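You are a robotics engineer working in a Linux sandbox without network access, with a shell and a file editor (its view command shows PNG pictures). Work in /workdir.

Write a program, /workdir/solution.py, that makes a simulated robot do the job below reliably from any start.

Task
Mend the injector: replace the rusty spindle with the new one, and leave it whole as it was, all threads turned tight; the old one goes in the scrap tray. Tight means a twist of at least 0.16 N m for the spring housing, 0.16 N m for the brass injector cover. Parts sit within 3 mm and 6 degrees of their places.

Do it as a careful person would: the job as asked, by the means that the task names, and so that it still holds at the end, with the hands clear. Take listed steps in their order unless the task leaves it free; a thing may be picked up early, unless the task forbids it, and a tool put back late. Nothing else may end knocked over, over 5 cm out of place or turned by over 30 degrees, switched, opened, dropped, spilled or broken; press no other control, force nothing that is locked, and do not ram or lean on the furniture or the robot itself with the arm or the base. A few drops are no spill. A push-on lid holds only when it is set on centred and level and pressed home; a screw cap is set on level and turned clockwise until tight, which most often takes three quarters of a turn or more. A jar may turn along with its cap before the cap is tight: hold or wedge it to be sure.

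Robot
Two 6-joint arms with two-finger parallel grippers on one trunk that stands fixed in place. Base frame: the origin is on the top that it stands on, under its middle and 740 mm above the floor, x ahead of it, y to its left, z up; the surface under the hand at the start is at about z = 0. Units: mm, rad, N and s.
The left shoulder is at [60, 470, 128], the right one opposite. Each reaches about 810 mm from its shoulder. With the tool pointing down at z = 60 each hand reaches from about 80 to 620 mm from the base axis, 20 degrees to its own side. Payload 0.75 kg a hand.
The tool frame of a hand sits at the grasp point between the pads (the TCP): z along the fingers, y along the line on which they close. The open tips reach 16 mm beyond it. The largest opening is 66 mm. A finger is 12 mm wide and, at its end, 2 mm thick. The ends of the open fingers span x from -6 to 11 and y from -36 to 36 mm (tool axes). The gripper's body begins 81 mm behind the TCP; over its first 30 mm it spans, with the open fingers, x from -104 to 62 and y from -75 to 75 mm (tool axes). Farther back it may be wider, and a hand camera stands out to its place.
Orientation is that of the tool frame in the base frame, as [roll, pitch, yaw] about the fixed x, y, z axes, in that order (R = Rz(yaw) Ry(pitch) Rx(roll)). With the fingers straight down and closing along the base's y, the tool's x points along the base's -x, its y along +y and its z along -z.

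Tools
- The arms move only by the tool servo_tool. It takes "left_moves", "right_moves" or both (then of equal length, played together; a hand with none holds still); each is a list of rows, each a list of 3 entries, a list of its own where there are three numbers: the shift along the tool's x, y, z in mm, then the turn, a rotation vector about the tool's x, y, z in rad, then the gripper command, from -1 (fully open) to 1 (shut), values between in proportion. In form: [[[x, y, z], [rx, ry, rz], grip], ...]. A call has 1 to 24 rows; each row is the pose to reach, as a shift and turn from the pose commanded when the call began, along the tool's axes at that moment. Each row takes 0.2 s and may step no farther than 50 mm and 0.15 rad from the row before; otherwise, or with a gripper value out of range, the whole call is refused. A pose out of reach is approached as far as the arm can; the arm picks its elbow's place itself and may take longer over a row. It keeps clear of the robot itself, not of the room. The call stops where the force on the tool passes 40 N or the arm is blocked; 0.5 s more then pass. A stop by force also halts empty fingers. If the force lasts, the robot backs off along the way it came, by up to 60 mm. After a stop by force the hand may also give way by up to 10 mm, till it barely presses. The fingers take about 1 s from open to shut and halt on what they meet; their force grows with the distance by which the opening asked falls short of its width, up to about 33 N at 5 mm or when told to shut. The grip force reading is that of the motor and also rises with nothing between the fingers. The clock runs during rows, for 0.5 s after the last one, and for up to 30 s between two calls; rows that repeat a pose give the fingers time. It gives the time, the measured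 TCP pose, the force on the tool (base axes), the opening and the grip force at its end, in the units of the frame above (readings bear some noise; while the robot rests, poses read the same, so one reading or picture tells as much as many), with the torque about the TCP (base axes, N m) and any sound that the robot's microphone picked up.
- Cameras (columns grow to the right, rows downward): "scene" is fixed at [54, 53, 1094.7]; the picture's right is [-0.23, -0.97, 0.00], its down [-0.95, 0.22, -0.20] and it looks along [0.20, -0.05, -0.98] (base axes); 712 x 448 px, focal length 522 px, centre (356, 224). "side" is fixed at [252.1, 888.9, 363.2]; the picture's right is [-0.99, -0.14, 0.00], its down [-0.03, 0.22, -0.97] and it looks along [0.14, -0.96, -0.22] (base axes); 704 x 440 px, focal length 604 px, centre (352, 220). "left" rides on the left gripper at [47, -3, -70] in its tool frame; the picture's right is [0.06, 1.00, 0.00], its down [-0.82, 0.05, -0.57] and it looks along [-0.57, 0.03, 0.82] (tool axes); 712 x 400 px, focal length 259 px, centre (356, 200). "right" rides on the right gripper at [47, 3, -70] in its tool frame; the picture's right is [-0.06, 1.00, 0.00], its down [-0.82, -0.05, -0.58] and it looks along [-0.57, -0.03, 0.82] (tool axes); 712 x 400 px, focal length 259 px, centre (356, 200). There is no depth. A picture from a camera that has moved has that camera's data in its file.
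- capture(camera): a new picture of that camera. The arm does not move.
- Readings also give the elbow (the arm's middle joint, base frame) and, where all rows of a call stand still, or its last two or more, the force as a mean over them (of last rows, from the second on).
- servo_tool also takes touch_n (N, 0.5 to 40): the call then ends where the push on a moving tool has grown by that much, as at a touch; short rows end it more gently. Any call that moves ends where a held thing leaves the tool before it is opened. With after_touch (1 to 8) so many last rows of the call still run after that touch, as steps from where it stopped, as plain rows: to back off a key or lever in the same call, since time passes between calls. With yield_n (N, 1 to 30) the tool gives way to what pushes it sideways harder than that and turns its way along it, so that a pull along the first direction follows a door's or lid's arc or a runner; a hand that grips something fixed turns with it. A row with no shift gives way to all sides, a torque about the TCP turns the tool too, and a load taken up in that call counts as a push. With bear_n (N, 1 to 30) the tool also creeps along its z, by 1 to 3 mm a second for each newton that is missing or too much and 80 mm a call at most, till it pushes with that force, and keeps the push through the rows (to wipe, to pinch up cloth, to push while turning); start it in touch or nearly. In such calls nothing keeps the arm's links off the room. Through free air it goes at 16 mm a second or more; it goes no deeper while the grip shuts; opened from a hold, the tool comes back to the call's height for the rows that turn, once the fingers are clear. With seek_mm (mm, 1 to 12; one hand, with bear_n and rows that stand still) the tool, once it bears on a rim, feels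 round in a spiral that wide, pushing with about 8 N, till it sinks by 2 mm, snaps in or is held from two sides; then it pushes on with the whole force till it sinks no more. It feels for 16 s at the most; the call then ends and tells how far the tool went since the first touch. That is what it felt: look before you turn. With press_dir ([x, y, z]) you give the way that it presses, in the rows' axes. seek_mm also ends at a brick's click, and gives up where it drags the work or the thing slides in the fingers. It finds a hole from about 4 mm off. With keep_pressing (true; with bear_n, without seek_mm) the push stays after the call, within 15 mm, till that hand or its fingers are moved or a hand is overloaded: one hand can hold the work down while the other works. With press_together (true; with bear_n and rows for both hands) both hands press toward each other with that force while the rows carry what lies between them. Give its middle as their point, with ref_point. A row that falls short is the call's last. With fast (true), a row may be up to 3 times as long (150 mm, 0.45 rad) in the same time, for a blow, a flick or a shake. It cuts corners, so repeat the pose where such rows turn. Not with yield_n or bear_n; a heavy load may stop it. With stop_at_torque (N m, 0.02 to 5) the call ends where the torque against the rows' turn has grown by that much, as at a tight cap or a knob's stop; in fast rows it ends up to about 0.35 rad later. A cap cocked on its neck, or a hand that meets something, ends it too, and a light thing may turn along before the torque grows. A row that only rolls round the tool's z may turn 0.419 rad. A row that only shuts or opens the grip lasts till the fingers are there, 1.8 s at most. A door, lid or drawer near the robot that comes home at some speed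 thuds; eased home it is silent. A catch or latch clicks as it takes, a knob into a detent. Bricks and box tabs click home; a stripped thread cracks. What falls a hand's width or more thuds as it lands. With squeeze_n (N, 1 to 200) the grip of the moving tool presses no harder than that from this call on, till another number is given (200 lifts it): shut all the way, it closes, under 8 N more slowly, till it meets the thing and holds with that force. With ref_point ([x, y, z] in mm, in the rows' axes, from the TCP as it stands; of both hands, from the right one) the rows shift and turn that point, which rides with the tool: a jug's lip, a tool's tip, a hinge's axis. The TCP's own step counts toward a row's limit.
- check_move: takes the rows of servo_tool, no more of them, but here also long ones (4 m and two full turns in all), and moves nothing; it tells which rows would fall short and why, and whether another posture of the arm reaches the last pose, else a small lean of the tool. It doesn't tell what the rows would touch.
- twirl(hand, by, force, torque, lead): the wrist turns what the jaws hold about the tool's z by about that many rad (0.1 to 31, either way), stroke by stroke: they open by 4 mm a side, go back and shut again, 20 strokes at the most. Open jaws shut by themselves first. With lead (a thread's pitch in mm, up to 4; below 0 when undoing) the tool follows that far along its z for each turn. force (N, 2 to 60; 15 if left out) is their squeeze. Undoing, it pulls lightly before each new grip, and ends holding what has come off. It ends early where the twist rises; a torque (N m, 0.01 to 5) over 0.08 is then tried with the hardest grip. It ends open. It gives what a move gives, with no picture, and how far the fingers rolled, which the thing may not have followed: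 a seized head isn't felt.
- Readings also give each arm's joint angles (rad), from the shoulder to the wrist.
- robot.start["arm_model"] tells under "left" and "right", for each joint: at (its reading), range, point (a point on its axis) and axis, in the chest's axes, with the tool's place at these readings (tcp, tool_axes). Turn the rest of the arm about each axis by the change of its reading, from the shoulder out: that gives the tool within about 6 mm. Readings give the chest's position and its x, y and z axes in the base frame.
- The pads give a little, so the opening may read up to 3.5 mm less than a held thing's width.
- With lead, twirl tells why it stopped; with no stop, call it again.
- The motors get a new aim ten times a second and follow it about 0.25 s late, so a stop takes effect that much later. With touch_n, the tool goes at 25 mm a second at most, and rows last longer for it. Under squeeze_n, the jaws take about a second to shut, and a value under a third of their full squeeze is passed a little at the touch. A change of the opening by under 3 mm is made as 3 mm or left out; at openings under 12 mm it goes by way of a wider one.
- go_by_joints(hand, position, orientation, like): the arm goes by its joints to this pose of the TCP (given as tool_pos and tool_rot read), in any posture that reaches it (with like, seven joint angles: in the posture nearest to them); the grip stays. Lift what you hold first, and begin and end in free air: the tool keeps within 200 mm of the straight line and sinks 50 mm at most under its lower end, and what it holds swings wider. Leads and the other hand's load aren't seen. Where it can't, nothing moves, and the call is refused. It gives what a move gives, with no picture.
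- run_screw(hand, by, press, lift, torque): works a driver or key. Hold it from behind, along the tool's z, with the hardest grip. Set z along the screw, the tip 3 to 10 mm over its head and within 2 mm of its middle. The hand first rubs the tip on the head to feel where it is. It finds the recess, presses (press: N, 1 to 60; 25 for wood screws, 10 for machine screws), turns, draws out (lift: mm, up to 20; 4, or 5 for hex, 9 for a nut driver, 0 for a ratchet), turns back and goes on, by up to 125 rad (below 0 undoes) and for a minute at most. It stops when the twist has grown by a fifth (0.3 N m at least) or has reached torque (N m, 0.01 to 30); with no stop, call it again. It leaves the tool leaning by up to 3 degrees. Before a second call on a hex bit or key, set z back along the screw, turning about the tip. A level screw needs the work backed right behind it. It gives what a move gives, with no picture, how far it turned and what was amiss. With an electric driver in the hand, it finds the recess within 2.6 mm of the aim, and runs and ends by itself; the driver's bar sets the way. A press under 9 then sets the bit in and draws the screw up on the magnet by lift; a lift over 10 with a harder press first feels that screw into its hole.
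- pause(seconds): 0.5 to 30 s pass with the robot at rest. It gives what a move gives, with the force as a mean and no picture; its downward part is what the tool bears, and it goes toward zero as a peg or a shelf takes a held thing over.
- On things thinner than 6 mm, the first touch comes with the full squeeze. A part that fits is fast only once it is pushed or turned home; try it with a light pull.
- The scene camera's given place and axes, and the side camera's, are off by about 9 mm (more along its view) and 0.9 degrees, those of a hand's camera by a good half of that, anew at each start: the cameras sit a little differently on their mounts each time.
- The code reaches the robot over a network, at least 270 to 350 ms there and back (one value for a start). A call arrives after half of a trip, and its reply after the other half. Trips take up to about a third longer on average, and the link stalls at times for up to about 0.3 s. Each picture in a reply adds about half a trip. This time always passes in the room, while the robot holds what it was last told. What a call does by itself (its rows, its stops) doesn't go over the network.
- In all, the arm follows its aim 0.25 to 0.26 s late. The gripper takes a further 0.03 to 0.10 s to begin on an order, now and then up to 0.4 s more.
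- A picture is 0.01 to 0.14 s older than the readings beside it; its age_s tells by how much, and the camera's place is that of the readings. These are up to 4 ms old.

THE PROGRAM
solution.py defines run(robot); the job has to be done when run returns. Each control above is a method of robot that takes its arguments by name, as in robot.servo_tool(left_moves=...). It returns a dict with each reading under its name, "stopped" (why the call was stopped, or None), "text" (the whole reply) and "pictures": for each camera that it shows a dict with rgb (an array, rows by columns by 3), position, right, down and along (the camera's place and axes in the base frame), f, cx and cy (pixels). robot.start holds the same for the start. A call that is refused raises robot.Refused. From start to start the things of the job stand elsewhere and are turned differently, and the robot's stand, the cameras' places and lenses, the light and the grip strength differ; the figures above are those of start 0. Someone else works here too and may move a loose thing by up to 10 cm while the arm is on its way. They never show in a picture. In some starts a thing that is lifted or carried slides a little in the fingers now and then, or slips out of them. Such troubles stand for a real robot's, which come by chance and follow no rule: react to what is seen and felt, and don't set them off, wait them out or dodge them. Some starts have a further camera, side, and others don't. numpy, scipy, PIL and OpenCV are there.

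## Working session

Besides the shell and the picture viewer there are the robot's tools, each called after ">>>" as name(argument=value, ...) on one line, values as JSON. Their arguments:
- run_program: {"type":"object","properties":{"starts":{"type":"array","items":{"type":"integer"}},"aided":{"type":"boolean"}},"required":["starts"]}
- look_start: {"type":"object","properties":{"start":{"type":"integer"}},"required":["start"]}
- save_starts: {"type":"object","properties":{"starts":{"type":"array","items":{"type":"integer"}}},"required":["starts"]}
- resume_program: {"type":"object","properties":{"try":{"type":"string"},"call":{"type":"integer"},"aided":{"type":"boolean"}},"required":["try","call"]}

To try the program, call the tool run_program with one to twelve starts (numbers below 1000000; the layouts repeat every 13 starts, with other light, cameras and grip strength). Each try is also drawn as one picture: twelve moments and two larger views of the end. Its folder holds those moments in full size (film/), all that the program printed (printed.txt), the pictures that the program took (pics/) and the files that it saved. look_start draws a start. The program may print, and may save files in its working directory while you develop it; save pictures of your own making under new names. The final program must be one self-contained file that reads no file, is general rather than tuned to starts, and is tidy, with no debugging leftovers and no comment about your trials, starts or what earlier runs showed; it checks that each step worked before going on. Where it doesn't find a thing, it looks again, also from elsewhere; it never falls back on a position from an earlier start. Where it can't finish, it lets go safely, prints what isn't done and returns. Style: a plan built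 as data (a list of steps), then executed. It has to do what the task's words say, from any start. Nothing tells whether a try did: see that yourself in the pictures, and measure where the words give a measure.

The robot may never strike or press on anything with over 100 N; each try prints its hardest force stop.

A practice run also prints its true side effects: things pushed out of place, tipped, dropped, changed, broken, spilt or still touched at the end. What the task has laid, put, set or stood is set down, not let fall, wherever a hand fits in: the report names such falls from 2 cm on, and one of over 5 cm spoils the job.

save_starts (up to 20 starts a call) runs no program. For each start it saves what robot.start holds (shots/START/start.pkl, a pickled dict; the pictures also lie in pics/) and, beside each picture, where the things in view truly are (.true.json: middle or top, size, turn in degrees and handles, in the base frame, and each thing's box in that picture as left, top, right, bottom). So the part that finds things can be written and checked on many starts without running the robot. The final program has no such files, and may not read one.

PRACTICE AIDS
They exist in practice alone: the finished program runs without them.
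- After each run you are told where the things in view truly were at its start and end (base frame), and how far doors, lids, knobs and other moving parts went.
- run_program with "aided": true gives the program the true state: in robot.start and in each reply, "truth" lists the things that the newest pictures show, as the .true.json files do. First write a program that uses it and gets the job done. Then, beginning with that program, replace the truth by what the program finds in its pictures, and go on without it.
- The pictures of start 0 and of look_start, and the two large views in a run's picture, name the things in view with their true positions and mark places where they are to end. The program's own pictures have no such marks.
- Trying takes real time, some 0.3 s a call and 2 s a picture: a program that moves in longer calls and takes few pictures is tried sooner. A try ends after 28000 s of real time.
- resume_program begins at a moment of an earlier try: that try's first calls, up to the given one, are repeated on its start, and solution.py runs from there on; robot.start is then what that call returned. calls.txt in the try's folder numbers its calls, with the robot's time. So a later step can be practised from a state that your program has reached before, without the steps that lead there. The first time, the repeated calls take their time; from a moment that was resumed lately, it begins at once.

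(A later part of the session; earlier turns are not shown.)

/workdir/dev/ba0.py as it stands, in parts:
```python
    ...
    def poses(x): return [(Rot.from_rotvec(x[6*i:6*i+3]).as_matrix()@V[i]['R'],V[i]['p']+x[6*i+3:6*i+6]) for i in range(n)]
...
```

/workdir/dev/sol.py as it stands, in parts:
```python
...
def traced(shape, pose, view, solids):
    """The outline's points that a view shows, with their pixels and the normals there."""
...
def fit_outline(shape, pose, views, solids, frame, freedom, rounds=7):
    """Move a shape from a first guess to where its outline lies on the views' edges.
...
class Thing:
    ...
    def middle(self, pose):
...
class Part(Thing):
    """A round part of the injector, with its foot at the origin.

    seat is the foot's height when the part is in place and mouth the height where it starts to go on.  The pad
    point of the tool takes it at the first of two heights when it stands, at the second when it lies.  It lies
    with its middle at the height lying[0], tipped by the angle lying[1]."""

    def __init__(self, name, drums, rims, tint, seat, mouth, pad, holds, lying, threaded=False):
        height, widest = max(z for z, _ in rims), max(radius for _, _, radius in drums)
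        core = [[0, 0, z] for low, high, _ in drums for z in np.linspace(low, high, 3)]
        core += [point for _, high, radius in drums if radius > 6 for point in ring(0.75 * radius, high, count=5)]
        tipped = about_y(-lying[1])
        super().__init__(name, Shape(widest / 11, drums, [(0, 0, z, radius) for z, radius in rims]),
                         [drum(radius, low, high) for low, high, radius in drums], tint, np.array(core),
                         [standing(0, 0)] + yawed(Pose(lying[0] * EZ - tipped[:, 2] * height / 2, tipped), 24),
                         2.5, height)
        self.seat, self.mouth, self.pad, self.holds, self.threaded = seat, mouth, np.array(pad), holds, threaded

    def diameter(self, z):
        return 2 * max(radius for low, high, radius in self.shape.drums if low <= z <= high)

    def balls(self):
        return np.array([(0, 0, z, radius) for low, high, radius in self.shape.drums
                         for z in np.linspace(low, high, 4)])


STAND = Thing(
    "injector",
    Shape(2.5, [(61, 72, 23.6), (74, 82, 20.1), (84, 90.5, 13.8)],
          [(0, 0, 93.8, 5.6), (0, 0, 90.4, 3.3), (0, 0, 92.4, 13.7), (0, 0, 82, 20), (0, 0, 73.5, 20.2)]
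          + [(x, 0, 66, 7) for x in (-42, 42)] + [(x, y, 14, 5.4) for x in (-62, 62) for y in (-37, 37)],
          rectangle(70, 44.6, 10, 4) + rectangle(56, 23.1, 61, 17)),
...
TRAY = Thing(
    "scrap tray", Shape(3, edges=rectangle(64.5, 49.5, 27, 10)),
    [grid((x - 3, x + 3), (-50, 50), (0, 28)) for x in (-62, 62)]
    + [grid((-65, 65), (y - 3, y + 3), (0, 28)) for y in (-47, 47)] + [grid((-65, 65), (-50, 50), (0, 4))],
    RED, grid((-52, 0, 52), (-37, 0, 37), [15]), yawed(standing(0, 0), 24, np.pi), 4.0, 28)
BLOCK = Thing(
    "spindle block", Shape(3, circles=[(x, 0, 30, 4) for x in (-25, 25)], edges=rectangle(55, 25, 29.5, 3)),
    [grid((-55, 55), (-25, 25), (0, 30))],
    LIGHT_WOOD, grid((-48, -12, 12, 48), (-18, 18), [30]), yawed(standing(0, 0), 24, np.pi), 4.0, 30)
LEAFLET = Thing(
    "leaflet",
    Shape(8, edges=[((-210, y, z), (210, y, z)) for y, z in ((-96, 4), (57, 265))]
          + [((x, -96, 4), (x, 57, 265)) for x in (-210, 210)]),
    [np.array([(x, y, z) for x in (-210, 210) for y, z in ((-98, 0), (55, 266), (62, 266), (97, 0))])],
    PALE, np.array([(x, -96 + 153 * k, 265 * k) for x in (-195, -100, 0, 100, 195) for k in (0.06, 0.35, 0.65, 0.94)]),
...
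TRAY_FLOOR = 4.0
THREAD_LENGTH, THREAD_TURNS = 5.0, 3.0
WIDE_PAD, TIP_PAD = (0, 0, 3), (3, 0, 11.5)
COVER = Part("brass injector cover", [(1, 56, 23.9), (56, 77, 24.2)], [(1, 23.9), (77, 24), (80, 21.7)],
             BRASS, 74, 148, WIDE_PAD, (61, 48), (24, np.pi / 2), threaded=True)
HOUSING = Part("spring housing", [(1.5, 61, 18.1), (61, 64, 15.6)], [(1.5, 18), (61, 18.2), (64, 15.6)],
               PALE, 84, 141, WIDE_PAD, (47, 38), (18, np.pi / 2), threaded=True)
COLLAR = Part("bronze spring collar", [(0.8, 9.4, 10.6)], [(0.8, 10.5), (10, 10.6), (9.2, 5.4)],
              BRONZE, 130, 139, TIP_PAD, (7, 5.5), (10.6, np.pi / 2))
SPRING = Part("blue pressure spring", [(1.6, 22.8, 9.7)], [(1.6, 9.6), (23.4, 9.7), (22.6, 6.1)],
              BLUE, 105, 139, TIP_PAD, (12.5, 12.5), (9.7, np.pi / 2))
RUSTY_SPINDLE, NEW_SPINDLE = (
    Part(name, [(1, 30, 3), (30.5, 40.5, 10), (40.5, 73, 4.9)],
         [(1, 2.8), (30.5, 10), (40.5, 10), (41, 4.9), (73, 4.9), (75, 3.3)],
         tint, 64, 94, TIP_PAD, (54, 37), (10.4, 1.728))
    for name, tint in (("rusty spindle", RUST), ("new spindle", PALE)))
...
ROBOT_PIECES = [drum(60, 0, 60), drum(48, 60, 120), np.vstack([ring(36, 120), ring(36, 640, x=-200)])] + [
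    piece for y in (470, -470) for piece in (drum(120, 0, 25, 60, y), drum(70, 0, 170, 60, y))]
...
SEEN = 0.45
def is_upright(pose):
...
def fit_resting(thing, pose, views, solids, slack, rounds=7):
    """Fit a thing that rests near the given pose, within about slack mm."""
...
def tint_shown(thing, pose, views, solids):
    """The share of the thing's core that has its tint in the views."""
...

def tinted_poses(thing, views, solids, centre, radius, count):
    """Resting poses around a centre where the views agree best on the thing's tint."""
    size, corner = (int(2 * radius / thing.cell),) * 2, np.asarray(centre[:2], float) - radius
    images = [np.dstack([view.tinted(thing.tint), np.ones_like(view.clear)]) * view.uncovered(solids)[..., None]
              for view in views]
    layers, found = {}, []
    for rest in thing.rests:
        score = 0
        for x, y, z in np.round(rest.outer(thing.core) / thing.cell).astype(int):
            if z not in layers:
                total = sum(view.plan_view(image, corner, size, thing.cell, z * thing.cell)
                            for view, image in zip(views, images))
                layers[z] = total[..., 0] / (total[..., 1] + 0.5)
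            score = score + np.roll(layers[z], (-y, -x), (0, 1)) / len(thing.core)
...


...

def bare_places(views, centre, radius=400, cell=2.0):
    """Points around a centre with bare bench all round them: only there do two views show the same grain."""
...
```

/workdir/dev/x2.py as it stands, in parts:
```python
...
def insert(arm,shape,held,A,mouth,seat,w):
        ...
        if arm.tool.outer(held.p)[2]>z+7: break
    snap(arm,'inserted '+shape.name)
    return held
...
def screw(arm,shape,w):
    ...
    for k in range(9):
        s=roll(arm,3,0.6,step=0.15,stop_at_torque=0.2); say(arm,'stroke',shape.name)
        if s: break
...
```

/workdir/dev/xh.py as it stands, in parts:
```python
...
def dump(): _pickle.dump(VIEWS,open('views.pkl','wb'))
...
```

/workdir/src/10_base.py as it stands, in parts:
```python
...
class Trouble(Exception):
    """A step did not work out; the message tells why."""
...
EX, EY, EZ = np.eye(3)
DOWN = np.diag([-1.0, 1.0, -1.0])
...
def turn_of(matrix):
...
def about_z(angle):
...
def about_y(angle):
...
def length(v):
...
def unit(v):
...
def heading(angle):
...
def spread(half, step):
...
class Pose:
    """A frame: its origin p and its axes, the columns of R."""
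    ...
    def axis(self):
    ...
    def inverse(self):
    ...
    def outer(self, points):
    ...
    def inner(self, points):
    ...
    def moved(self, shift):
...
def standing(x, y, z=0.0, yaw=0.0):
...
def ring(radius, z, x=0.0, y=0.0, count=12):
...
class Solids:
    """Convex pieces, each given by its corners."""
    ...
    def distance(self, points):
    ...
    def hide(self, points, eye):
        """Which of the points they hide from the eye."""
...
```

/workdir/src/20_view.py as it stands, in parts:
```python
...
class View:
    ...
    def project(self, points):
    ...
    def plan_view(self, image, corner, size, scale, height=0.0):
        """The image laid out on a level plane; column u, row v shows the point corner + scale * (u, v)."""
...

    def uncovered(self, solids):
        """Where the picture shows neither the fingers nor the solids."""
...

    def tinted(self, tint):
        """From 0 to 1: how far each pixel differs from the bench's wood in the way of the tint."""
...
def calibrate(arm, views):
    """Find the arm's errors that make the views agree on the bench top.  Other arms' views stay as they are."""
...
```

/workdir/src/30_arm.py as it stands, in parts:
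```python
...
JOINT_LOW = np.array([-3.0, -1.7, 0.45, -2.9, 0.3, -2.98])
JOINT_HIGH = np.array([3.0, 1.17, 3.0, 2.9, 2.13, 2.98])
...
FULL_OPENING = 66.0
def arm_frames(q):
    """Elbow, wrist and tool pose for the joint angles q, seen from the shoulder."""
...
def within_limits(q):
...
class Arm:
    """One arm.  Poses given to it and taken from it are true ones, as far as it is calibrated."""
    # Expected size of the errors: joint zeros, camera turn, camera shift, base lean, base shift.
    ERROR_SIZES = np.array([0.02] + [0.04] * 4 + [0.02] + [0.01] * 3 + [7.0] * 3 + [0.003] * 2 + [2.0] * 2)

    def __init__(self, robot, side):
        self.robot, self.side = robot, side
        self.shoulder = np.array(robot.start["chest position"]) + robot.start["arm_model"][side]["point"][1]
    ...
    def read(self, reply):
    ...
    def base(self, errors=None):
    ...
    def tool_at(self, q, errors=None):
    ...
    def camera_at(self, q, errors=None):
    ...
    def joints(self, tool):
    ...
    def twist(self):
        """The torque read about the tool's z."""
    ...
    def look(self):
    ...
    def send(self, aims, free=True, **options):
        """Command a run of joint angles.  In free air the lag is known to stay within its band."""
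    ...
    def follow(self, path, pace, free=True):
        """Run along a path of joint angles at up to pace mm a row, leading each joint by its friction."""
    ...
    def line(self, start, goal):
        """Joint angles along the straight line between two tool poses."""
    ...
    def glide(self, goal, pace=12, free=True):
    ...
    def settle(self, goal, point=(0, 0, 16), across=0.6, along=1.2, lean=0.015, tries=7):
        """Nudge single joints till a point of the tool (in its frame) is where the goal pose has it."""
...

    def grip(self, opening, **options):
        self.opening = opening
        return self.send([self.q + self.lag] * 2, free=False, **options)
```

View /workdir/m0.png

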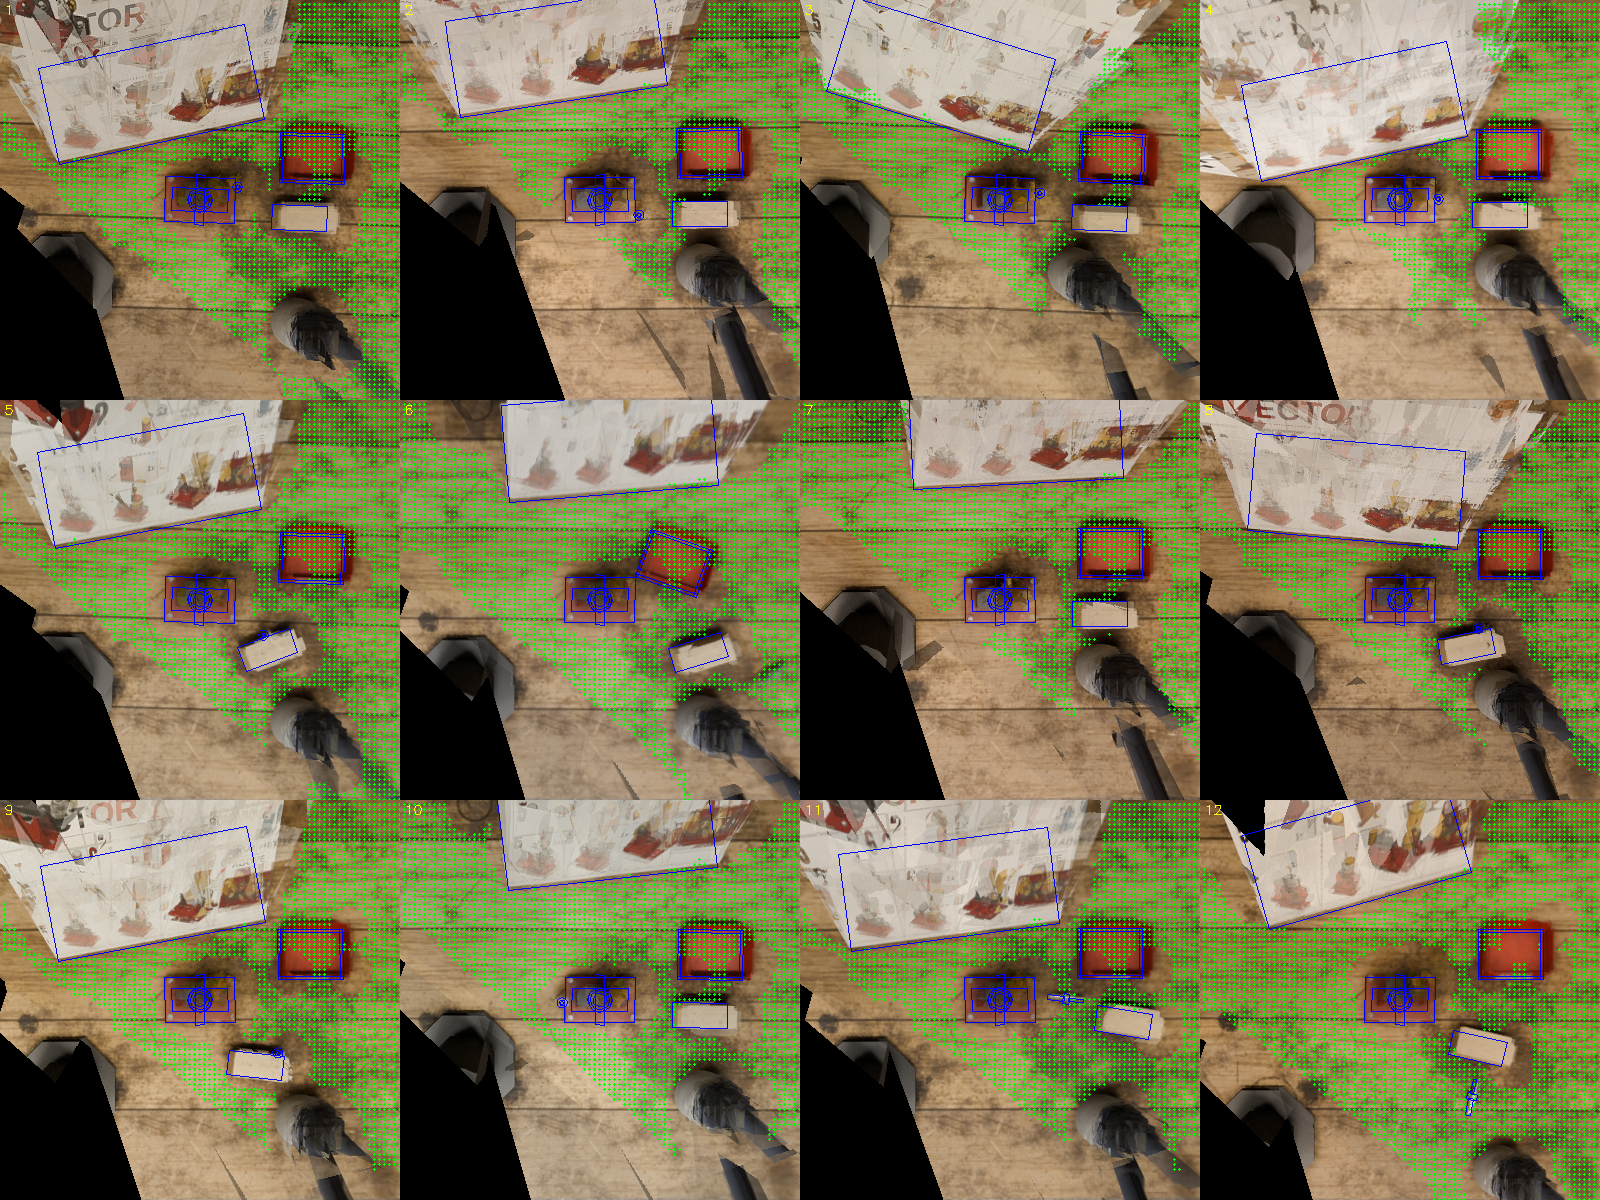

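```bash
cd /workdir && cp -r src src_v0 && python3 - <<'EOF'
import re
p='src/20_view.py'; s=open(p).read()
old=s[s.index('    def uncovered(self, solids):'):s.index('    def tinted(self, tint):')]
new='''    def uncovered(self, solids, height):
        """Where the picture shows neither the fingers nor what the solids have above a height."""
        free = self.clear.copy()
        for corners in solids.pieces:
            upper = np.maximum(corners, [-np.inf, -np.inf, height])
            if corners[:, 2].max() > height and self.camera.inner(upper)[:, 2].min() > 5:
                cv2.fillConvexPoly(free, cv2.convexHull(np.round(self.project(upper)).astype(np.int32)), 0)
        return free

'''
s=s.replace(old,new); open(p,'w').write(s)

p='src/50_find.py'; s=open(p).read()
old=s[s.index('def tinted_poses('):s.index('def bare_places(')]
new='''def tinted_poses(thing, rests, views, solids, centre, radius, count=30):
    """Resting poses around a centre where the views agree best on the thing's tint."""
    size, corner = (int(2 * radius / thing.cell),) * 2, np.asarray(centre[:2], float) - radius
    images = [np.dstack([view.tinted(thing.tint), np.ones_like(view.clear)])
              * (0.25 + 0.75 * view.uncovered(solids, 0))[..., None] for view in views]
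    layers, found = {}, []
    for rest in rests:
        score = 0
        for x, y, z in np.round(rest.outer(thing.core) / thing.cell).astype(int):
            if z not in layers:
                total = sum(view.plan_view(image * view.uncovered(solids, z * thing.cell)[..., None],
                                           corner, size, thing.cell, z * thing.cell)
                            for view, image in zip(views, images))
                layers[z] = total[..., 0] / (total[..., 1] + 0.5)
            score = score + np.roll(layers[z], (-y, -x), (0, 1)) / len(thing.core)
        score = cv2.blur(score, (3, 3))
        score -= cv2.blur(score, (31, 31))
        peaks = np.argwhere((score == cv2.dilate(score, np.ones((7, 7)))) & (score > 0.04))
        found += [(score[v, u], rest.moved(np.r_[corner + thing.cell * np.array([u, v]), 0])) for v, u in peaks]
    chosen = []
    for _, pose in sorted(found, key=lambda item: -item[0]):
        alike = [other for other in chosen if length(thing.middle(pose) - thing.middle(other)) < 8 * thing.cell]
        if (len(alike) < 6 and all(length(turn_of(pose.R @ other.R.T)) > 0.4 for other in alike)
                and solids.distance(thing.middle(pose)) > 0):
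            chosen.append(pose)
        if len(chosen) == count:
            break
    return chosen


def best_of(thing, guesses, views, solids):
    """The pose near one of the guesses in which the views show a thing, or None."""
    def merit(fit):
        return (fit.support * fit.extent / (fit.extent + 40)
                * min(1.0, 0.4 + 3 * tint_shown(thing, fit.pose, views, solids)))

    fits = []
    for pose in guesses:
        clearest = sorted(views, key=lambda view: -len(traced(thing.shape, pose, view, solids)[0])
                          / length(view.camera.p - pose.p))
        fits.append(fit_resting(thing, pose, clearest[:4], solids, 1.5 * thing.cell, rounds=3))
    fits = [fit_resting(thing, fit.pose, views, solids, thing.cell) for fit in sorted(fits, key=merit)[-3:]]
    best = max(fits, key=merit, default=None)
    trace("search", thing.name, [(thing.middle(f.pose).round(), round(f.support, 2), round(merit(f), 2)) for f in fits])
    return best.pose if best and merit(best) > 0.4 else None


'''
s=s.replace(old,new); open(p,'w').write(s)

p='src/40_things.py'; s=open(p).read()
s=s.replace('''    def balls(self):
        return np.array([(0, 0, z, radius) for low, high, radius in self.shape.drums
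                         for z in np.linspace(low, high, 4)])
''','''    def skin(self):
        """Points all over it."""
        return np.vstack([ring(share * radius, z, count=count) for low, high, radius in self.shape.drums
                          for z in np.linspace(low, high, 4) for share, count in ((0, 1), (1, 8))])

    def held(self, height, slant):
        """Its pose in the tool frame when it is taken at a height, with its axis slanting from the fingers."""
        R = DOWN @ about_y(-slant)
        return Pose(self.pad - R[:, 2] * height, R)

    def resting(self, place, R):
        """Its pose with the axes R when it touches the level of a place, with its middle over the place."""
        lowest = (np.vstack(self.pieces) @ R[2]).min()
        return Pose(np.r_[place[:2] - R[:2, 2] * self.height / 2, place[2] - lowest], R)
''')
s=s.replace('''    seat is the foot's height when the part is in place and mouth the height where it starts to go on.  The pad
    point of the tool takes it at the first of two heights when it stands, at the second when it lies.  It lies
    with its middle at the height lying[0], tipped by the angle lying[1]."""''','''    seat is the foot's height when the part is in place and mouth the height where it starts to go on.  The pad
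    point of the tool takes it at one of the heights holds, best at the first.  It lies with its middle at the
    height lying[0], tipped by the angle lying[1]."""''')
s=s.replace("tint, 64, 94, TIP_PAD, (54, 37), (10.4, 1.728))","tint, 64, 94, TIP_PAD, (54, 62, 69, 37), (10.4, 1.728))")
s=s.replace("BLUE, 105, 139, TIP_PAD, (12.5, 12.5)","BLUE, 105, 139, TIP_PAD, (12.5,)")
open(p,'w').write(s)

p='src/30_arm.py'; s=open(p).read()
s=s.replace('''    def grip(self, opening, **options):
        self.opening = opening
        return self.send([self.q + self.lag] * 2, free=False, **options)
''','''    def grip(self, opening):
        self.opening = min(opening, FULL_OPENING)
        self.send([self.q + self.lag] * 2, free=False)

    def roll(self, angle, step=0.3, **options):
        """Turn the last joint alone to an angle; tells why it stopped short, if it did."""
        start = self.q + self.lag
        count = min(int(abs(angle - start[5]) / step) + 1, 24)
        return self.send(np.linspace(start, np.r_[start[:5], angle], count + 1)[1:], free=False, **options)
''')
open(p,'w').write(s)
EOF
cat > src/60_space.py <<'EOF'


# ---------------------------------------------------------------- room for the hand

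TRAVEL_FLOOR = 80.0  # no loose thing is taller
TRAVEL_ROOM = 15.0
PLAY = 14.0  # how much wider than a part the fingers open
YAWS = np.arange(24) * np.pi / 12

# Balls (x, y, z, radius) round the gripper's rail, its two camera housings and the wrist, in the tool frame.
BODY_BALLS = ([(x, y, -92, 20) for x in (-20, 20) for y in (-64, -32, 0, 32, 64)]
              + [(48, 0, -86, 24), (42, 0, -115, 26), (-55, 0, -110, 30)]
              + [(x, y, z, 30) for x, z in ((-95, -125), (-75, -155)) for y in (-15, 15)]
              + [(0, 0, z, 45) for z in (-130, -165, -200)])


def hand_balls(opening):
    finger = [(x, y, 16.5 - 58.5 * k, 0.5) for k in np.linspace(0, 1, 10)
              for x in np.linspace(-2 - 28 * k, 8 + 12 * k, 4) for y in (0, 2.5 + 12.5 * k)]
    finger = np.array(finger + [(x, 12, -62, 20) for x in (-14, 10)]) + [0, opening / 2, 0, 0]
    return np.vstack([finger, finger * [1, -1, 1, 1], BODY_BALLS])


def spins(pose):
    """The poses of a round part that look like the given one and have a level y axis."""
    if is_upright(pose):
        return [Pose(pose.p, about_z(yaw)) for yaw in YAWS]
    side = unit(np.cross(EZ, pose.axis))
    return [Pose(pose.p, np.c_[np.cross(y, pose.axis), y, pose.axis]) for y in (side, -side)]


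class Space:
    """Where an arm can be among the solids, with its fingers at an opening and a load (points, tool frame)."""

    def __init__(self, arm, solids, opening, load=()):
        self.arm, self.solids = arm, solids
        self.balls = np.vstack([hand_balls(opening)] + [np.r_[point, 0] for point in load])

    def gaps(self, q, floor=0.0):
        """How far each ball of the hand and the forearm is from the solids and from the floor."""
        elbow, wrist, tool = arm_frames(q + self.arm.errors[:6])
        centres = self.arm.base().outer(np.vstack([tool.outer(self.balls[:, :3]), np.linspace(elbow, wrist, 8)]))
        return np.minimum(self.solids.distance(centres), centres[:, 2] - floor) - np.r_[self.balls[:, 3], [45] * 8]

    def strain(self, q):
        """How awkward a posture is; infinite beyond the joints' limits."""
        if not within_limits(q):
            return np.inf
        tightness = np.maximum(0.3 - np.minimum(q - JOINT_LOW, JOINT_HIGH - q), 0).sum()
        return 5 * tightness + abs(q[3]) + 0.5 * abs(q[5]) + 3 * max(0.8 - q[4], 0)

    def cost(self, tool):
        """How awkward and crowded it is to come straight down to a tool pose; infinite if it cannot be done."""
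        path = [self.arm.joints(tool.moved(EZ * rise)) for rise in (0, 20, 45, 90)]
        if not all(within_limits(q) for q in path):
            return np.inf
        crowding = 0.0
        for q in path:
            gaps = self.gaps(q)
            if gaps.min() < 0:
                return np.inf
            crowding = max(crowding, np.log1p(np.exp(-gaps / 4).sum()))
        return self.strain(path[0]) + 2 * crowding

    def cheapest(self, poses, hold):
        """The least cost of having a held part at one of the poses, and that pose."""
        return min(((self.cost(pose @ hold.inverse()), pose) for pose in poses), key=lambda option: option[0])

    def above(self, tool):
        """The lowest pose straight above a tool pose that has room to travel."""
        best, most = tool, -np.inf
        for rise in range(0, 220, 5):
            q = self.arm.joints(tool.moved(EZ * rise))
            if rise and not within_limits(q):
                break
            room = self.gaps(q, TRAVEL_FLOOR).min()
            if room > most + 0.5:
                best, most = tool.moved(EZ * rise), room
            if room >= TRAVEL_ROOM:
                break
        return best

    def route(self, goal):
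        """Joint angles from here to a tool pose: up as far as needed, across, and down."""
        arm, here = self.arm, self.arm.tool
        best, most = None, 4.0
        for height in min(here.p[2], goal.p[2]) + np.array([0, 25, 50, 80, 120, 170, 230]):
            up, down = (tool.moved(EZ * max(height - tool.p[2], 0)) for tool in (here, goal))
            across = np.linspace(arm.joints(up), arm.joints(down), 20)
            path = np.vstack([arm.line(here, up), across, arm.line(down, goal)])
            if np.all((path > np.minimum(JOINT_LOW, arm.q) - 1e-3) & (path < np.maximum(JOINT_HIGH, arm.q) + 1e-3)):
                room = min(self.gaps(q, TRAVEL_FLOOR).min() for q in across)
                if room > most:
                    best, most = path, room
                if room > TRAVEL_ROOM - 4:
                    break
        if best is None:
            raise Trouble(f"there is no clear way for the {arm.side} arm")
        return best

    def viewpoints(self, target, height, count, lean_cost):
        """Tool poses, with the fingertips no lower than a height, that show a point from different sides."""
        options = []
        for yaw, lean, rise in itertools.product(YAWS, (0, -0.45, 0.45, -0.9, 0.9), (0, 35, 80)):
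            R = about_z(yaw) @ about_y(lean) @ DOWN
            tool = Pose(target - R[:, 2] * (16 + (height + rise - target[2]) / np.cos(lean)), R)
            q = self.arm.joints(tool)
            if within_limits(q) and self.gaps(q, TRAVEL_FLOOR).min() > TRAVEL_ROOM - 2:
                eye = self.arm.camera_at(q).p
                cost = 8 * self.strain(q) + 1.5 * rise + lean_cost * lean ** 2
                options.append((eye, cost + 150 * self.solids.hide(target[None], eye)[0], tool))
        chosen = []
        while options and len(chosen) < count:
            merits = [min([length(eye - other) for other, _, _ in chosen], default=0) - cost
                      for eye, cost, _ in options]
            chosen.append(options.pop(int(np.argmax(merits))))
        return sorted((tool for _, _, tool in chosen), key=lambda tool: self.arm.joints(tool)[5])
EOF
cat > src/70_bench.py <<'EOF'


# ---------------------------------------------------------------- seeing and handling

# Joint angles of the left arm from which its camera sees the bench; the right arm mirrors them.
FAN = [(-0.25, -0.3, 1.55, 0, 1.9, 0), (-0.7, -0.6, 1.75, 0, 2.0, 0), (-1.3, -0.35, 1.6, 0, 2.1, 0),
       (-1.35, -0.05, 1.3, 0, 1.9, -1.0), (-1.25, 0.25, 0.9, 0.3, 1.85, -1.3), (-1.35, 0.35, 0.7, 0, 2.1, 0.1),
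       (-0.95, 0.3, 0.8, 0, 2.0, 0.8), (-0.8, 0.1, 1.1, -0.15, 1.6, 1.9), (-0.45, -0.1, 1.35, 0.3, 1.65, 1.6),
       (-0.8, -0.2, 1.45, 0, 2.1, 0), (-0.65, -0.3, 1.3, -0.4, 2.1, -0.3)]
FAN_HEIGHT = 320.0


@dataclass
class Grasp:
    """How to take a part: its pose on the bench, its pose in the tool frame, and its width between the fingers."""
    pose: Pose
    hold: Pose
    width: float


class Bench:
    """What is known of the things on the bench, and the moves that find, take and place them."""

    def __init__(self, robot):
        self.arms = [Arm(robot, side) for side in ("left", "right")]
        self.arm = self.arms[0]
        self.poses = {}
        self.last_seen = {}
        self.ruled_out = []
        self.survey_views = []
        self.bare = None
        self.part = self.hold = self.width = None

    # -- moving

    def solids(self, *without):
        return Solids(ROBOT_PIECES + [pose.outer(piece) for thing, pose in self.poses.items()
                                      if thing not in without for piece in thing.pieces])

    def space(self):
        load = self.hold.outer(self.part.skin()) if self.part else ()
        return Space(self.arm, self.solids(self.part), max(self.arm.width, self.arm.opening), load)

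    def rise(self):
        for _ in range(3):
            goal = self.space().above(self.arm.tool)
            if goal.p[2] < self.arm.tool.p[2] + 1:
                break
            self.arm.glide(goal.moved(EZ * (6 if self.part else 2)), 8)

    def travel(self, goal):
        self.rise()
        self.arm.follow(self.space().route(goal), 20 if self.part else 32)

    def go_home(self):
        self.travel(self.arm.tool_at(self.arm.home))

    def use(self, arm):
        """Put an arm to work and the other one out of its way."""
        if arm is not self.arm:
            self.go_home()
            self.arm = arm
        if arm.wood is None:
            self.calibrate_arm()

    # -- looking

    def open_wide(self):
        if not self.part and self.arm.opening < FULL_OPENING:
            self.rise()
            self.arm.grip(FULL_OPENING)

    def fan(self):
        self.open_wide()
        mirror = np.sign(self.arm.shoulder[1]) ** np.array([1, 0, 0, 1, 0, 1])
        views = []
        for q in FAN:
            self.travel(self.arm.tool_at(q * mirror))
            views.append(self.arm.look())
        return views

    def calibrate_arm(self):
        arm = self.arm
        arm.glide(arm.tool.moved(EZ * max(FAN_HEIGHT - arm.tool.p[2], 1)), 25)
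        views = self.survey_views + self.fan()
        if not calibrate(arm, views):
            raise Trouble(f"the {arm.side} camera cannot make out the bench")
        self.survey_views = views

    def look_around(self, target, height, count, lean_cost=500):
        self.open_wide()
        tools = self.space().viewpoints(target, height, count, lean_cost)
        views = []
        for tool in tools[::-1] if self.arm.q[5] > 0 else tools:
            self.travel(tool)
            views.append(self.arm.look())
        return views

    def look_at(self, thing, count=3):
        pose = self.poses[thing]
        top = pose.outer(np.vstack(thing.pieces)).max(0)[2]
        return self.look_around(np.r_[thing.middle(pose)[:2], top], max(top + 22, TRAVEL_FLOOR + 20), count)

    def refit(self, thing, views, slack):
        """Correct a thing's pose by the views, if they show it about there."""
        fit = fit_resting(thing, self.poses[thing], views, self.solids(thing), slack)
        trace("refit", thing.name, fit.pose.p, fit.pose.p - self.poses[thing].p, fit.support, fit.extent)
        if fit.support > SEEN:
            self.poses[thing] = fit.pose
        return fit.support > SEEN

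    def lose(self, thing):
        self.last_seen[thing] = thing.middle(self.poses.pop(thing))

    def seat(self, part, height=None):
        """The part's pose on the injector's axis: where it comes to rest by itself, or at a height."""
        rest = part.seat + THREAD_LENGTH * part.threaded
        return standing(*self.poses[STAND].p[:2], rest if height is None else height)

    def search(self, thing, views, centre, radius):
        """Look for a thing in the views, within about a radius of a centre."""
        solids = self.solids(thing)
        guesses = [pose for pose in tinted_poses(thing, thing.rests, views, solids, centre, radius)
                   if all(length(thing.middle(pose) - place) > 8 for place in self.ruled_out)]
        if thing in self.last_seen and isinstance(thing, Part):
            guesses.append(self.seat(thing))
        pose = best_of(thing, guesses, views, solids)
        if pose:
            self.poses[thing] = pose
        return pose is not None

    def hunt(self, thing):
        """Look for a thing ever farther from where it was last seen."""
        centre = np.r_[self.last_seen.get(thing, self.poses[STAND].p)[:2], 0]
        views = self.look_around(centre, 170, 4, 100)
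        if self.search(thing, views, centre, 250):
            return
        for yaw in YAWS[::4]:
            views += self.look_around(centre + 150 * heading(yaw), 170, 2, 200)
        if self.search(thing, views, centre, 380):
            return
        for arm in self.arms if not self.part else [self.arm]:
            self.use(arm)
            if self.search(thing, self.fan(), centre, 650):
                return
        raise Trouble(f"the {thing.name} is nowhere to be seen")

    def inspect(self, thing):
        """Make sure from close by of where a thing is; tells whether it is where it was thought to be."""
        if thing not in self.poses:
            self.hunt(thing)
        views = self.look_at(thing)
        if self.refit(thing, views, 3):
            return True
        self.lose(thing)
        if not self.search(thing, views, self.last_seen[thing], 220):
            self.ruled_out.append(self.last_seen[thing])
        return False

    def check_grip(self):
        """Let go of the part in mind if it has left the fingers."""
        if self.part and self.arm.width < 0.5 * self.width:
            part, self.part = self.part, None
            self.poses[part] = self.arm.tool @ self.hold
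            self.lose(part)
            raise Trouble(f"the {part.name} is not in the fingers")

    def measure(self):
        """See how the part sits in the fingers now."""
        self.check_grip()
        part, view = self.part, self.arm.look()
        solids, pad = self.solids(part), view.tool @ Pose(part.pad, np.eye(3))
        fits = [fit_outline(part.shape, view.tool @ self.hold, [view], solids, pad, freedom)
                for freedom in ([2, 0.7, 2, 0.02, 0.06, 0], [4, 0.7, 7, 0.02, 0.2, 0])]
        fit = fits[1] if fits[1].support > fits[0].support + 0.05 else fits[0]
        trace("measure", part.name, (view.tool.inverse() @ fit.pose).p, np.degrees(turn_of((view.tool.inverse() @ fit.pose).R @ self.hold.R.T)), [round(f.support, 2) for f in fits], fit.extent)
        if fit.support > SEEN - 0.1:
            self.hold = view.tool.inverse() @ fit.pose
        self.poses[part] = view.tool @ self.hold
        return view

    # -- taking

    def grasp_for(self, arm, part, pose, goals):
        """The best grasp for taking a part from a pose to one of the goal poses, or None."""
        solids = self.solids(part)
        ways = sorted((2.0 * rank + 4 * abs(slant) + (slant > 0), height, slant)
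                      for rank, height in enumerate(part.holds) for slant in spread(1.8, 0.15))
        best, least = None, np.inf
        for handicap, height, slant in ways:
            if handicap >= least:
                break
            hold, width = part.held(height, slant), part.diameter(height)
            space = Space(arm, solids, min(width + PLAY, FULL_OPENING))
            cost, spin = space.cheapest(spins(pose), hold)
            if handicap + cost < least:
                cost += handicap + space.cheapest(goals, hold)[0]
                if cost < least:
                    best, least = Grasp(spin, hold, width), cost
                    trace("  way", height, slant, cost)
        return best

    def reach_round(self, part, grasp):
        """Bring the open fingers down round a part, following it in the picture."""
        arm = self.arm
        tool = grasp.pose @ grasp.hold.inverse()
        self.travel(self.space().above(tool))
        arm.grip(grasp.width + PLAY)
        top = grasp.pose.outer(part.skin()).max(0)[2]
        for rise in (top + 6 - tool.outer(arm.TIP)[2], 0):
            arm.glide(tool.moved(EZ * rise), 8)
            before = self.poses[part].p
            if not self.refit(part, [arm.look()], 1.5):
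                self.lose(part)
                raise Trouble(f"the {part.name} is no longer there")
            tool = tool.moved(self.poses[part].p - before)
            arm.settle(tool.moved(EZ * rise), part.pad, across=1.0)

    def close_on(self, part, grasp):
        self.arm.grip(0)
        trace("closed", part.name, self.arm.width)
        if abs(self.arm.width + 1 - grasp.width) > 3.5:
            raise Trouble(f"the fingers did not close properly on the {part.name}")

    def lift(self, part, grasp):
        self.part, self.hold, self.width = part, grasp.hold, grasp.width
        self.rise()
        self.measure()

    def take(self, part, goals):
        """Take a loose part up in a way that suits one of the goal poses."""
        if not self.inspect(part):
            raise Trouble(f"the {part.name} is not where it was")
        grasp = self.grasp_for(self.arm, part, self.poses[part], goals)
        if not grasp:
            raise Trouble(f"there is no way to take the {part.name}")
        self.reach_round(part, grasp)
        self.close_on(part, grasp)
        self.lift(part, grasp)

    # -- placing

    def free_spots(self, part, arm):
        """Bare places with room round them that an arm reaches, the handiest first."""
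        points, room = self.bare
        gaps = self.solids(part).distance(points + 20 * EZ)
        merit = np.minimum(gaps, 90) + np.minimum(room, 70) - 0.5 * length(points - self.poses[STAND].p)
        if NEW_SPINDLE in self.poses and part is not NEW_SPINDLE:
            merit += 0.7 * np.minimum(length(points - self.poses[NEW_SPINDLE].p), 220)
        space = Space(arm, self.solids(part), FULL_OPENING)
        for index in np.argsort(-merit):
            if gaps[index] > 55 and any(space.cost(Pose(points[index] + 25 * EZ, about_z(yaw) @ DOWN)) < 8
                                        for yaw in YAWS[::4]):
                yield points[index]

    def carry(self, goals):
        """Carry the part to above the goal pose that suits the hand best, and tell which one that is."""
        cost, goal = Space(self.arm, self.solids(self.part), self.width + PLAY).cheapest(goals, self.hold)
        if cost == np.inf:
            raise Trouble(f"the hand has no room to place the {self.part.name}")
        self.travel(self.space().above(goal @ self.hold.inverse()))
        self.measure()
        return goal

    def let_go(self):
        self.poses[self.part] = self.arm.tool @ self.hold
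        self.part = None
        self.arm.grip(self.width + PLAY)

    def set_down(self, goals):
        """Set the part down gently in one of the goal poses."""
        arm, part = self.arm, self.part
        goal = self.carry(goals)
        arm.glide(goal.moved(14 * EZ) @ self.hold.inverse(), 10)
        self.measure()
        arm.settle(goal.moved(10 * EZ) @ self.hold.inverse(), self.hold.p, across=2.0, along=2.0)
        arm.glide(goal.moved(-3 * EZ) @ self.hold.inverse(), 2.5, free=False)
        self.check_grip()
        trace("down", part.name, arm.tool.outer(self.hold.p) - goal.p)
        self.let_go()
        place = np.r_[part.middle(self.poses[part])[:2], 0]
        rests = [rest.moved(place) for rest in part.rests]
        self.poses[part] = max(rests, key=lambda rest: rest.axis @ goal.axis)
        self.rise()
EOF
cat > src/80_job.py <<'EOF'


# ---------------------------------------------------------------- the steps of the job

STROKE = 1.5  # the wrist turns this far either way
STOP_TWIST = 0.2
SNUG_TWIST = 0.3


class Job(Bench):
    """Each step can be begun again from wherever a trouble has left it."""

    def survey(self):
        """Calibrate the arm and find the things on the bench."""
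        for arm in self.arms:
            self.use(arm)
            views, centre = self.survey_views, np.array([300, 0.25 * arm.shoulder[1]])
            for thing in (LEAFLET, TRAY):
                self.search(thing, views, centre, 550)
            solids = self.solids(STAND, COVER)
            guesses = tinted_poses(COVER, [standing(0, 0, COVER.seat)], views, solids, centre, 550, 8)
            cover = best_of(COVER, guesses, views, solids)
            if cover and cover.p[1] * arm.shoulder[1] > -1e4:
                break
        else:
            raise Trouble("the injector is nowhere to be seen")
        self.arms.sort(key=lambda arm: arm is not self.arm)
        self.poses[COVER] = cover
        stand = best_of(STAND, [rest.moved(cover.p * [1, 1, 0]) for rest in STAND.rests], views, self.solids(STAND))
        if not stand:
            raise Trouble("the injector's stand cannot be made out")
        self.poses[STAND] = stand
        self.search(BLOCK, views, centre, 550)
        views += self.look_around(stand.p + 60 * EZ, 180, 7, 50)
        for yaw in YAWS[::8]:
            views += self.look_around(stand.p + 140 * heading(yaw + 1.5), 105, 1)
        if not calibrate(self.arm, views):
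            raise Trouble("the close views of the bench do not agree")
        for thing in list(self.poses):
            if not self.refit(thing, views, 4):
                self.search(thing, views, centre, 550)
        for thing in (TRAY, BLOCK, NEW_SPINDLE):
            if thing not in self.poses:
                self.search(thing, views, centre, 550)
        for part in (HOUSING, COLLAR, SPRING, RUSTY_SPINDLE):
            self.poses[part] = self.seat(part, part.seat)
        self.bare = bare_places(views, self.poses[STAND].p)

    def find(self, thing):
        if thing not in self.poses:
            self.hunt(thing)
        self.use(self.arms[0])

    def on_injector(self, part):
        return length(self.poses[part].p[:2] - self.poses[STAND].p[:2]) < 8 and self.poses[part].p[2] > 50

    def ready_to_turn(self, part):
        """Bring the fingers round a threaded part; tells the grasp and the wrist angles that bound a stroke."""
        if not self.inspect(part) or not self.on_injector(part):
            raise Trouble(f"the {part.name} is not on the injector")
        height = part.holds[0]
        hold, width = part.held(height, 0), part.diameter(height)
        pose = min(spins(self.poses[part]), key=lambda spin: abs(self.arm.joints(spin @ hold.inverse())[5]))
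        grasp = Grasp(pose, hold, width)
        self.reach_round(part, grasp)
        space = Space(self.arm, self.solids(part), width + PLAY)
        blocked = [angle for angle in spread(STROKE, 0.25) if space.gaps(np.r_[self.arm.q[:5], angle]).min() < 0]
        low = max([-STROKE] + [angle + 0.25 for angle in blocked if angle < 0])
        high = min([STROKE] + [angle - 0.25 for angle in blocked if angle >= 0])
        if high - low < 0.5:
            raise Trouble(f"the hand has no room to turn the {part.name}")
        return grasp, low, high

    def unscrew(self, part):
        """Undo a threaded part stroke by stroke, till a light pull lifts it off."""
        arm = self.arm
        grasp, low, high = self.ready_to_turn(part)
        turned, needed = 0.0, 2 * np.pi * THREAD_TURNS
        while turned < 2 * needed:
            arm.roll(high)
            self.close_on(part, grasp)
            stopped = arm.roll(low, **({"stop_at_torque": 0.4} if turned else {}))
            turned += max(high - arm.q[5], 1.0)
            trace("stroke", turned, stopped, arm.twist(), arm.tool.p)
            if stopped or turned > needed + 0.3:
                before = arm.tool
                arm.glide(before.moved(20 * EZ), 4, free=False)
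                trace("pull", arm.tool.p - before.p)
                if arm.tool.p[2] > before.p[2] + 6:
                    grasp.hold = part.held(part.holds[0] - THREAD_LENGTH, 0)
                    return self.lift(part, grasp)
                arm.glide(before, 4, free=False)
            arm.grip(grasp.width + PLAY)
        raise Trouble(f"the {part.name} does not come off")

    def set_aside(self, part):
        """Take a part off the injector and stand it on a free place."""
        if not self.part:
            self.find(part)
            if not self.on_injector(part):
                return
        spot = next(self.free_spots(part, self.arm), None)
        if spot is None:
            raise Trouble(f"there is no free place for the {part.name}")
        goals = spins(standing(*spot))
        if not self.part and part.threaded:
            self.unscrew(part)
        elif not self.part:
            self.take(part, goals)
        self.set_down(goals)
        if not self.refit(part, [self.arm.look()], 3) and not self.inspect(part):
            raise Trouble(f"the {part.name} did not stay where it was set down")

    def relay(self, part, goals):
        """Lay a part that cannot go straight to its goal where the working arm can take it well."""
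        main = self.arms[0]
        for arm in self.arms:
            for spot in itertools.islice(self.free_spots(part, main), 0, 200, 20):
                if length(spot[:2] - arm.shoulder[:2]) > 560:
                    continue
                rests = [rest.moved(spot) for rest in part.rests[1::2]]
                stops = [spin for rest in rests if self.grasp_for(main, part, rest, goals[::2]) for spin in spins(rest)]
                if stops and self.grasp_for(arm, part, self.poses[part], stops):
                    self.use(arm)
                    self.take(part, stops)
                    return self.set_down(stops)
        raise Trouble(f"the {part.name} is out of reach")

    def fetch(self, part, goals):
        """Have a part in the working hand, held so that it can go to one of the goal poses."""
        if self.part:
            return
        self.find(part)
        if not self.grasp_for(self.arm, part, self.poses[part], goals):
            self.relay(part, goals)
            self.use(self.arms[0])
        self.take(part, goals)

    def in_tray(self, part):
        return np.all(np.abs(self.poses[TRAY].inner(part.middle(self.poses[part]))) < [59, 44, 28])

    def tray_poses(self, part):
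        floor = self.poses[TRAY].outer([0, 0, TRAY_FLOOR])
        return [part.resting(floor, about_z(yaw) @ about_y(tip)) for yaw in YAWS for tip in (-1.2, 1.2)]

    def scrap(self, part):
        """Lay a part in the scrap tray."""
        self.find(TRAY)
        self.fetch(part, self.tray_poses(part))
        if not self.inspect(TRAY):
            raise Trouble("the scrap tray is not where it was")
        self.set_down(self.tray_poses(part))
        self.poses[part] = self.poses[part].moved(TRAY_FLOOR * EZ)
        self.refit(part, self.look_at(part), 5)

    def fit(self, part):
        """Slide a part onto the injector's axis till it rests on its seat."""
        seat = self.seat(part)
        goals = spins(seat.moved(6 * EZ))
        self.fetch(part, goals)
        arm, R = self.arm, self.carry(goals).R

        def at(height):
            return Pose(np.r_[seat.p[:2], height], R) @ self.hold.inverse()

        arm.glide(at(part.mouth + 7), 6)
        view = self.measure()
        trace("stand", fit_outline(STAND.shape, self.poses[STAND], [view], self.solids(STAND), self.poses[STAND], [1.5, 1.5, 1, 0, 0, 0]).pose.p - self.poses[STAND].p)
        arm.settle(at(part.mouth + 3), self.hold.p)
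        trace("aligned", part.name, arm.tool.outer(self.hold.p) - seat.p)
        for height in list(np.arange(part.mouth - 4, seat.p[2], -10)) + [seat.p[2] - 3]:
            arm.glide(at(height), 2, free=False)
            foot = arm.tool.outer(self.hold.p)
            trace("  want", height, foot - np.r_[seat.p[:2], 0])
            if foot[2] > max(height, seat.p[2]) + 6:
                break
        self.measure()
        pose = self.poses[part]
        trace("inserted", part.name, pose.p - seat.p, pose.axis)
        if pose.p[2] > min(seat.p[2] + 8, part.mouth - 4) or length(part.middle(pose) - part.middle(seat)) > 9:
            raise Trouble(f"the {part.name} did not slide on")
        self.let_go()
        self.poses[part] = seat
        self.rise()
        if not self.inspect(part) or length(self.poses[part].p - seat.p) > 2.5:
            raise Trouble(f"the {part.name} does not sit on its seat")

    def tighten(self, part):
        """Screw a part down stroke by stroke till it stops, then draw it up tight."""
        arm = self.arm
        grasp, low, high = self.ready_to_turn(part)
        turned = 0.0
        while True:
            arm.roll(low)
            self.close_on(part, grasp)
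            stopped = arm.roll(high, 0.15, stop_at_torque=STOP_TWIST)
            turned += arm.q[5] - low
            trace("stroke", turned, stopped, arm.twist(), arm.tool.p)
            if stopped:
                break
            if turned > 4 * np.pi * THREAD_TURNS:
                raise Trouble(f"the thread of the {part.name} does not take")
            arm.grip(grasp.width + PLAY)
        for _ in range(12):
            if abs(arm.twist()) > SNUG_TWIST + 0.05:
                break
            arm.roll(arm.q[5] + arm.lag[5] + 0.01)
            trace("snug", arm.q[5], arm.lag[5], arm.twist())
        arm.grip(grasp.width + PLAY)
        self.poses[part] = self.seat(part, part.seat)
        self.rise()
        if not self.inspect(part) or abs(self.poses[part].p[2] - part.seat) > 2.5:
            raise Trouble(f"the {part.name} is not screwed home")

    def withdraw(self):
        self.open_wide()
        self.go_home()

    def get_clear(self):
        """After a trouble: free the fingers unless they carry a part, and lift the hand."""
        try:
            self.check_grip()
        except Trouble:
            pass
        if not self.part and self.arm.opening == 0:
            self.arm.grip(self.arm.width + PLAY)
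        self.rise()


PLAN = [
    ("survey the bench", Job.survey),
    ("find the new spindle", Job.find, NEW_SPINDLE),
    ("unscrew the cover and set it aside", Job.set_aside, COVER),
    ("unscrew the spring housing and set it aside", Job.set_aside, HOUSING),
    ("set the collar aside", Job.set_aside, COLLAR),
    ("set the spring aside", Job.set_aside, SPRING),
    ("lay the rusty spindle in the scrap tray", Job.scrap, RUSTY_SPINDLE),
    ("fit the new spindle", Job.fit, NEW_SPINDLE),
    ("fit the spring", Job.fit, SPRING),
    ("fit the collar", Job.fit, COLLAR),
    ("fit the spring housing", Job.fit, HOUSING),
    ("tighten the spring housing", Job.tighten, HOUSING),
    ("fit the cover", Job.fit, COVER),
    ("tighten the cover", Job.tighten, COVER),
    ("withdraw the hand", Job.withdraw),
]
ATTEMPTS = 6


def run(robot):
    job = Job(robot)
    for index, (title, step, *things) in enumerate(PLAN):
        for attempt in range(ATTEMPTS):
            try:
                trace("==", title, attempt, job.arm.reply["clock"])
                if attempt:
                    job.get_clear()
                step(job, *things)
                break
            except (Trouble, robot.Refused) as trouble:
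                print(f"Trouble in the step '{title}': {trouble}")
        else:
            print("Not done: " + "; ".join(title for title, *_ in PLAN[index:]))
            return
    print("The injector is mended.")
EOF
python3 - <<'EOF'
p='/workdir/src/30_arm.py'; s=open(p).read()
s=s.replace('''    def __init__(self, robot, side):
        self.robot, self.side''','''    TIP = (3, 0, 16)

    def __init__(self, robot, side):
        self.robot, self.side''').replace('[2.0] * 2)\n\n    TIP','[2.0] * 2)\n    TIP')
open(p,'w').write(s)
EOF
cat > dev/log.py <<'EOF'


# ---- dev logging
VIEWS=[]; _T={}; _TAG=['']; _LOG=open('log.txt','w')
def trace(*a):
    s=' '.join([('%.2f'%x if isinstance(x,float) else str(x)) for x in a])
    if a[0]=='==': _TAG[0]=a[1]
    if a[0] in ('aligned','inserted','closed','down') and a[1] in _T:
        t=_T[a[1]]; s+=' | true %s tilt %s'%(np.array(t['centre'])-_T.get('axis',0),t['tilt'])
    _LOG.write(s+'\n'); _LOG.flush()
_print=print
def print(*a): _print(*a); trace('!!',*a)
def TRUTH(reply): return {t['name']:t for t in reply.get('truth',[]) if 'centre' in t}
_read=Arm.read
def _rd(self,reply):
    _read(self,reply)
    T=TRUTH(reply)
    if 'axis' not in _T and COVER.name in T: _T['axis']=np.array(T[COVER.name]['centre'])*[1,1,0]
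    job=_JOB[0] if _JOB else None
    for n,t in T.items():
        if n in _T and length(np.array(t['centre'])-_T[n]['centre'])>3 and not (job and job.part and job.part.name==n):
            trace('   ~moved',reply['clock'],n,_T[n]['centre'],'->',t['centre'],t['tilt'],'tool',self.tool.p)
        _T[n]=t
    ex=[l for l in reply.get('text','').split('\n') if l and not l.startswith(('right','chest','left','clock'))]
    if reply.get('stopped') or any('sound' in l or 'heard' in l for l in ex): trace('   ~reply',reply.get('clock'),reply.get('stopped'),ex)
Arm.read=_rd
_look=Arm.look
def _lk(self):
    v=_look(self); VIEWS.append((v,_TAG[0],self.width,dict(_T),self.reply['clock'],None if not _JOB else {t.name:(p.p,p.R) for t,p in _JOB[0].poses.items()},None if not _JOB or not _JOB[0].part else (_JOB[0].part.name,_JOB[0].hold.p,_JOB[0].hold.R)))
    trace('   [view %d]'%(len(VIEWS)-1)); 
    for o in VIEWS[:-30]:
        if o[0] not in _JOB[0].survey_views: o[0].maps.clear()
    return v
Arm.look=_lk
_JOB=[]; _init=Job.__init__
def _in(self,robot): _init(self,robot); _JOB.append(self)
Job.__init__=_in
_run=run
def run(robot):
    try: _run(robot)
    finally:
        trace('end',_JOB[0].arm.reply['clock'],_time.time()-_T0)
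        _pickle.dump([dict(tag=tag,rgb=cv2.imencode('.jpg',v.rgb,[1,97,cv2.IMWRITE_JPEG_SAMPLING_FACTOR,cv2.IMWRITE_JPEG_SAMPLING_FACTOR_444])[1],f=v.f,q=v.q,cam=(v.camera.p,v.camera.R),tool=(v.tool.p,v.tool.R),w=w,truth=T,clock=c,poses=P,held=H,side=v.arm.side,wood=v.arm.wood,errors=v.arm.errors) for v,tag,w,T,c,P,H in VIEWS],open('views.pkl','wb'))
EOF
cat > dev/build.sh <<'EOF'
#!/bin/bash
# usage: build.sh [dev files]
cd /workdir/src
{ cat 10_base.py 05_dbg.txt; for f in [2-9]*.py; do cat $f; done; } > /workdir/dev/sol.py
{ cat /workdir/dev/sol.py; for f in "$@"; do cat /workdir/dev/$f; done; } > /workdir/solution.py
python3 -c "import ast;ast.parse(open('/workdir/solution.py').read())"
EOF
dev/build.sh log.py && python3 -m pyflakes dev/sol.py; df -h /workdir | tail -1; du -sh runs
```

```text
/dev/vda        252G  2.4G   79G   3% /
764M	runs
python3.13: No module named pyflakes
```

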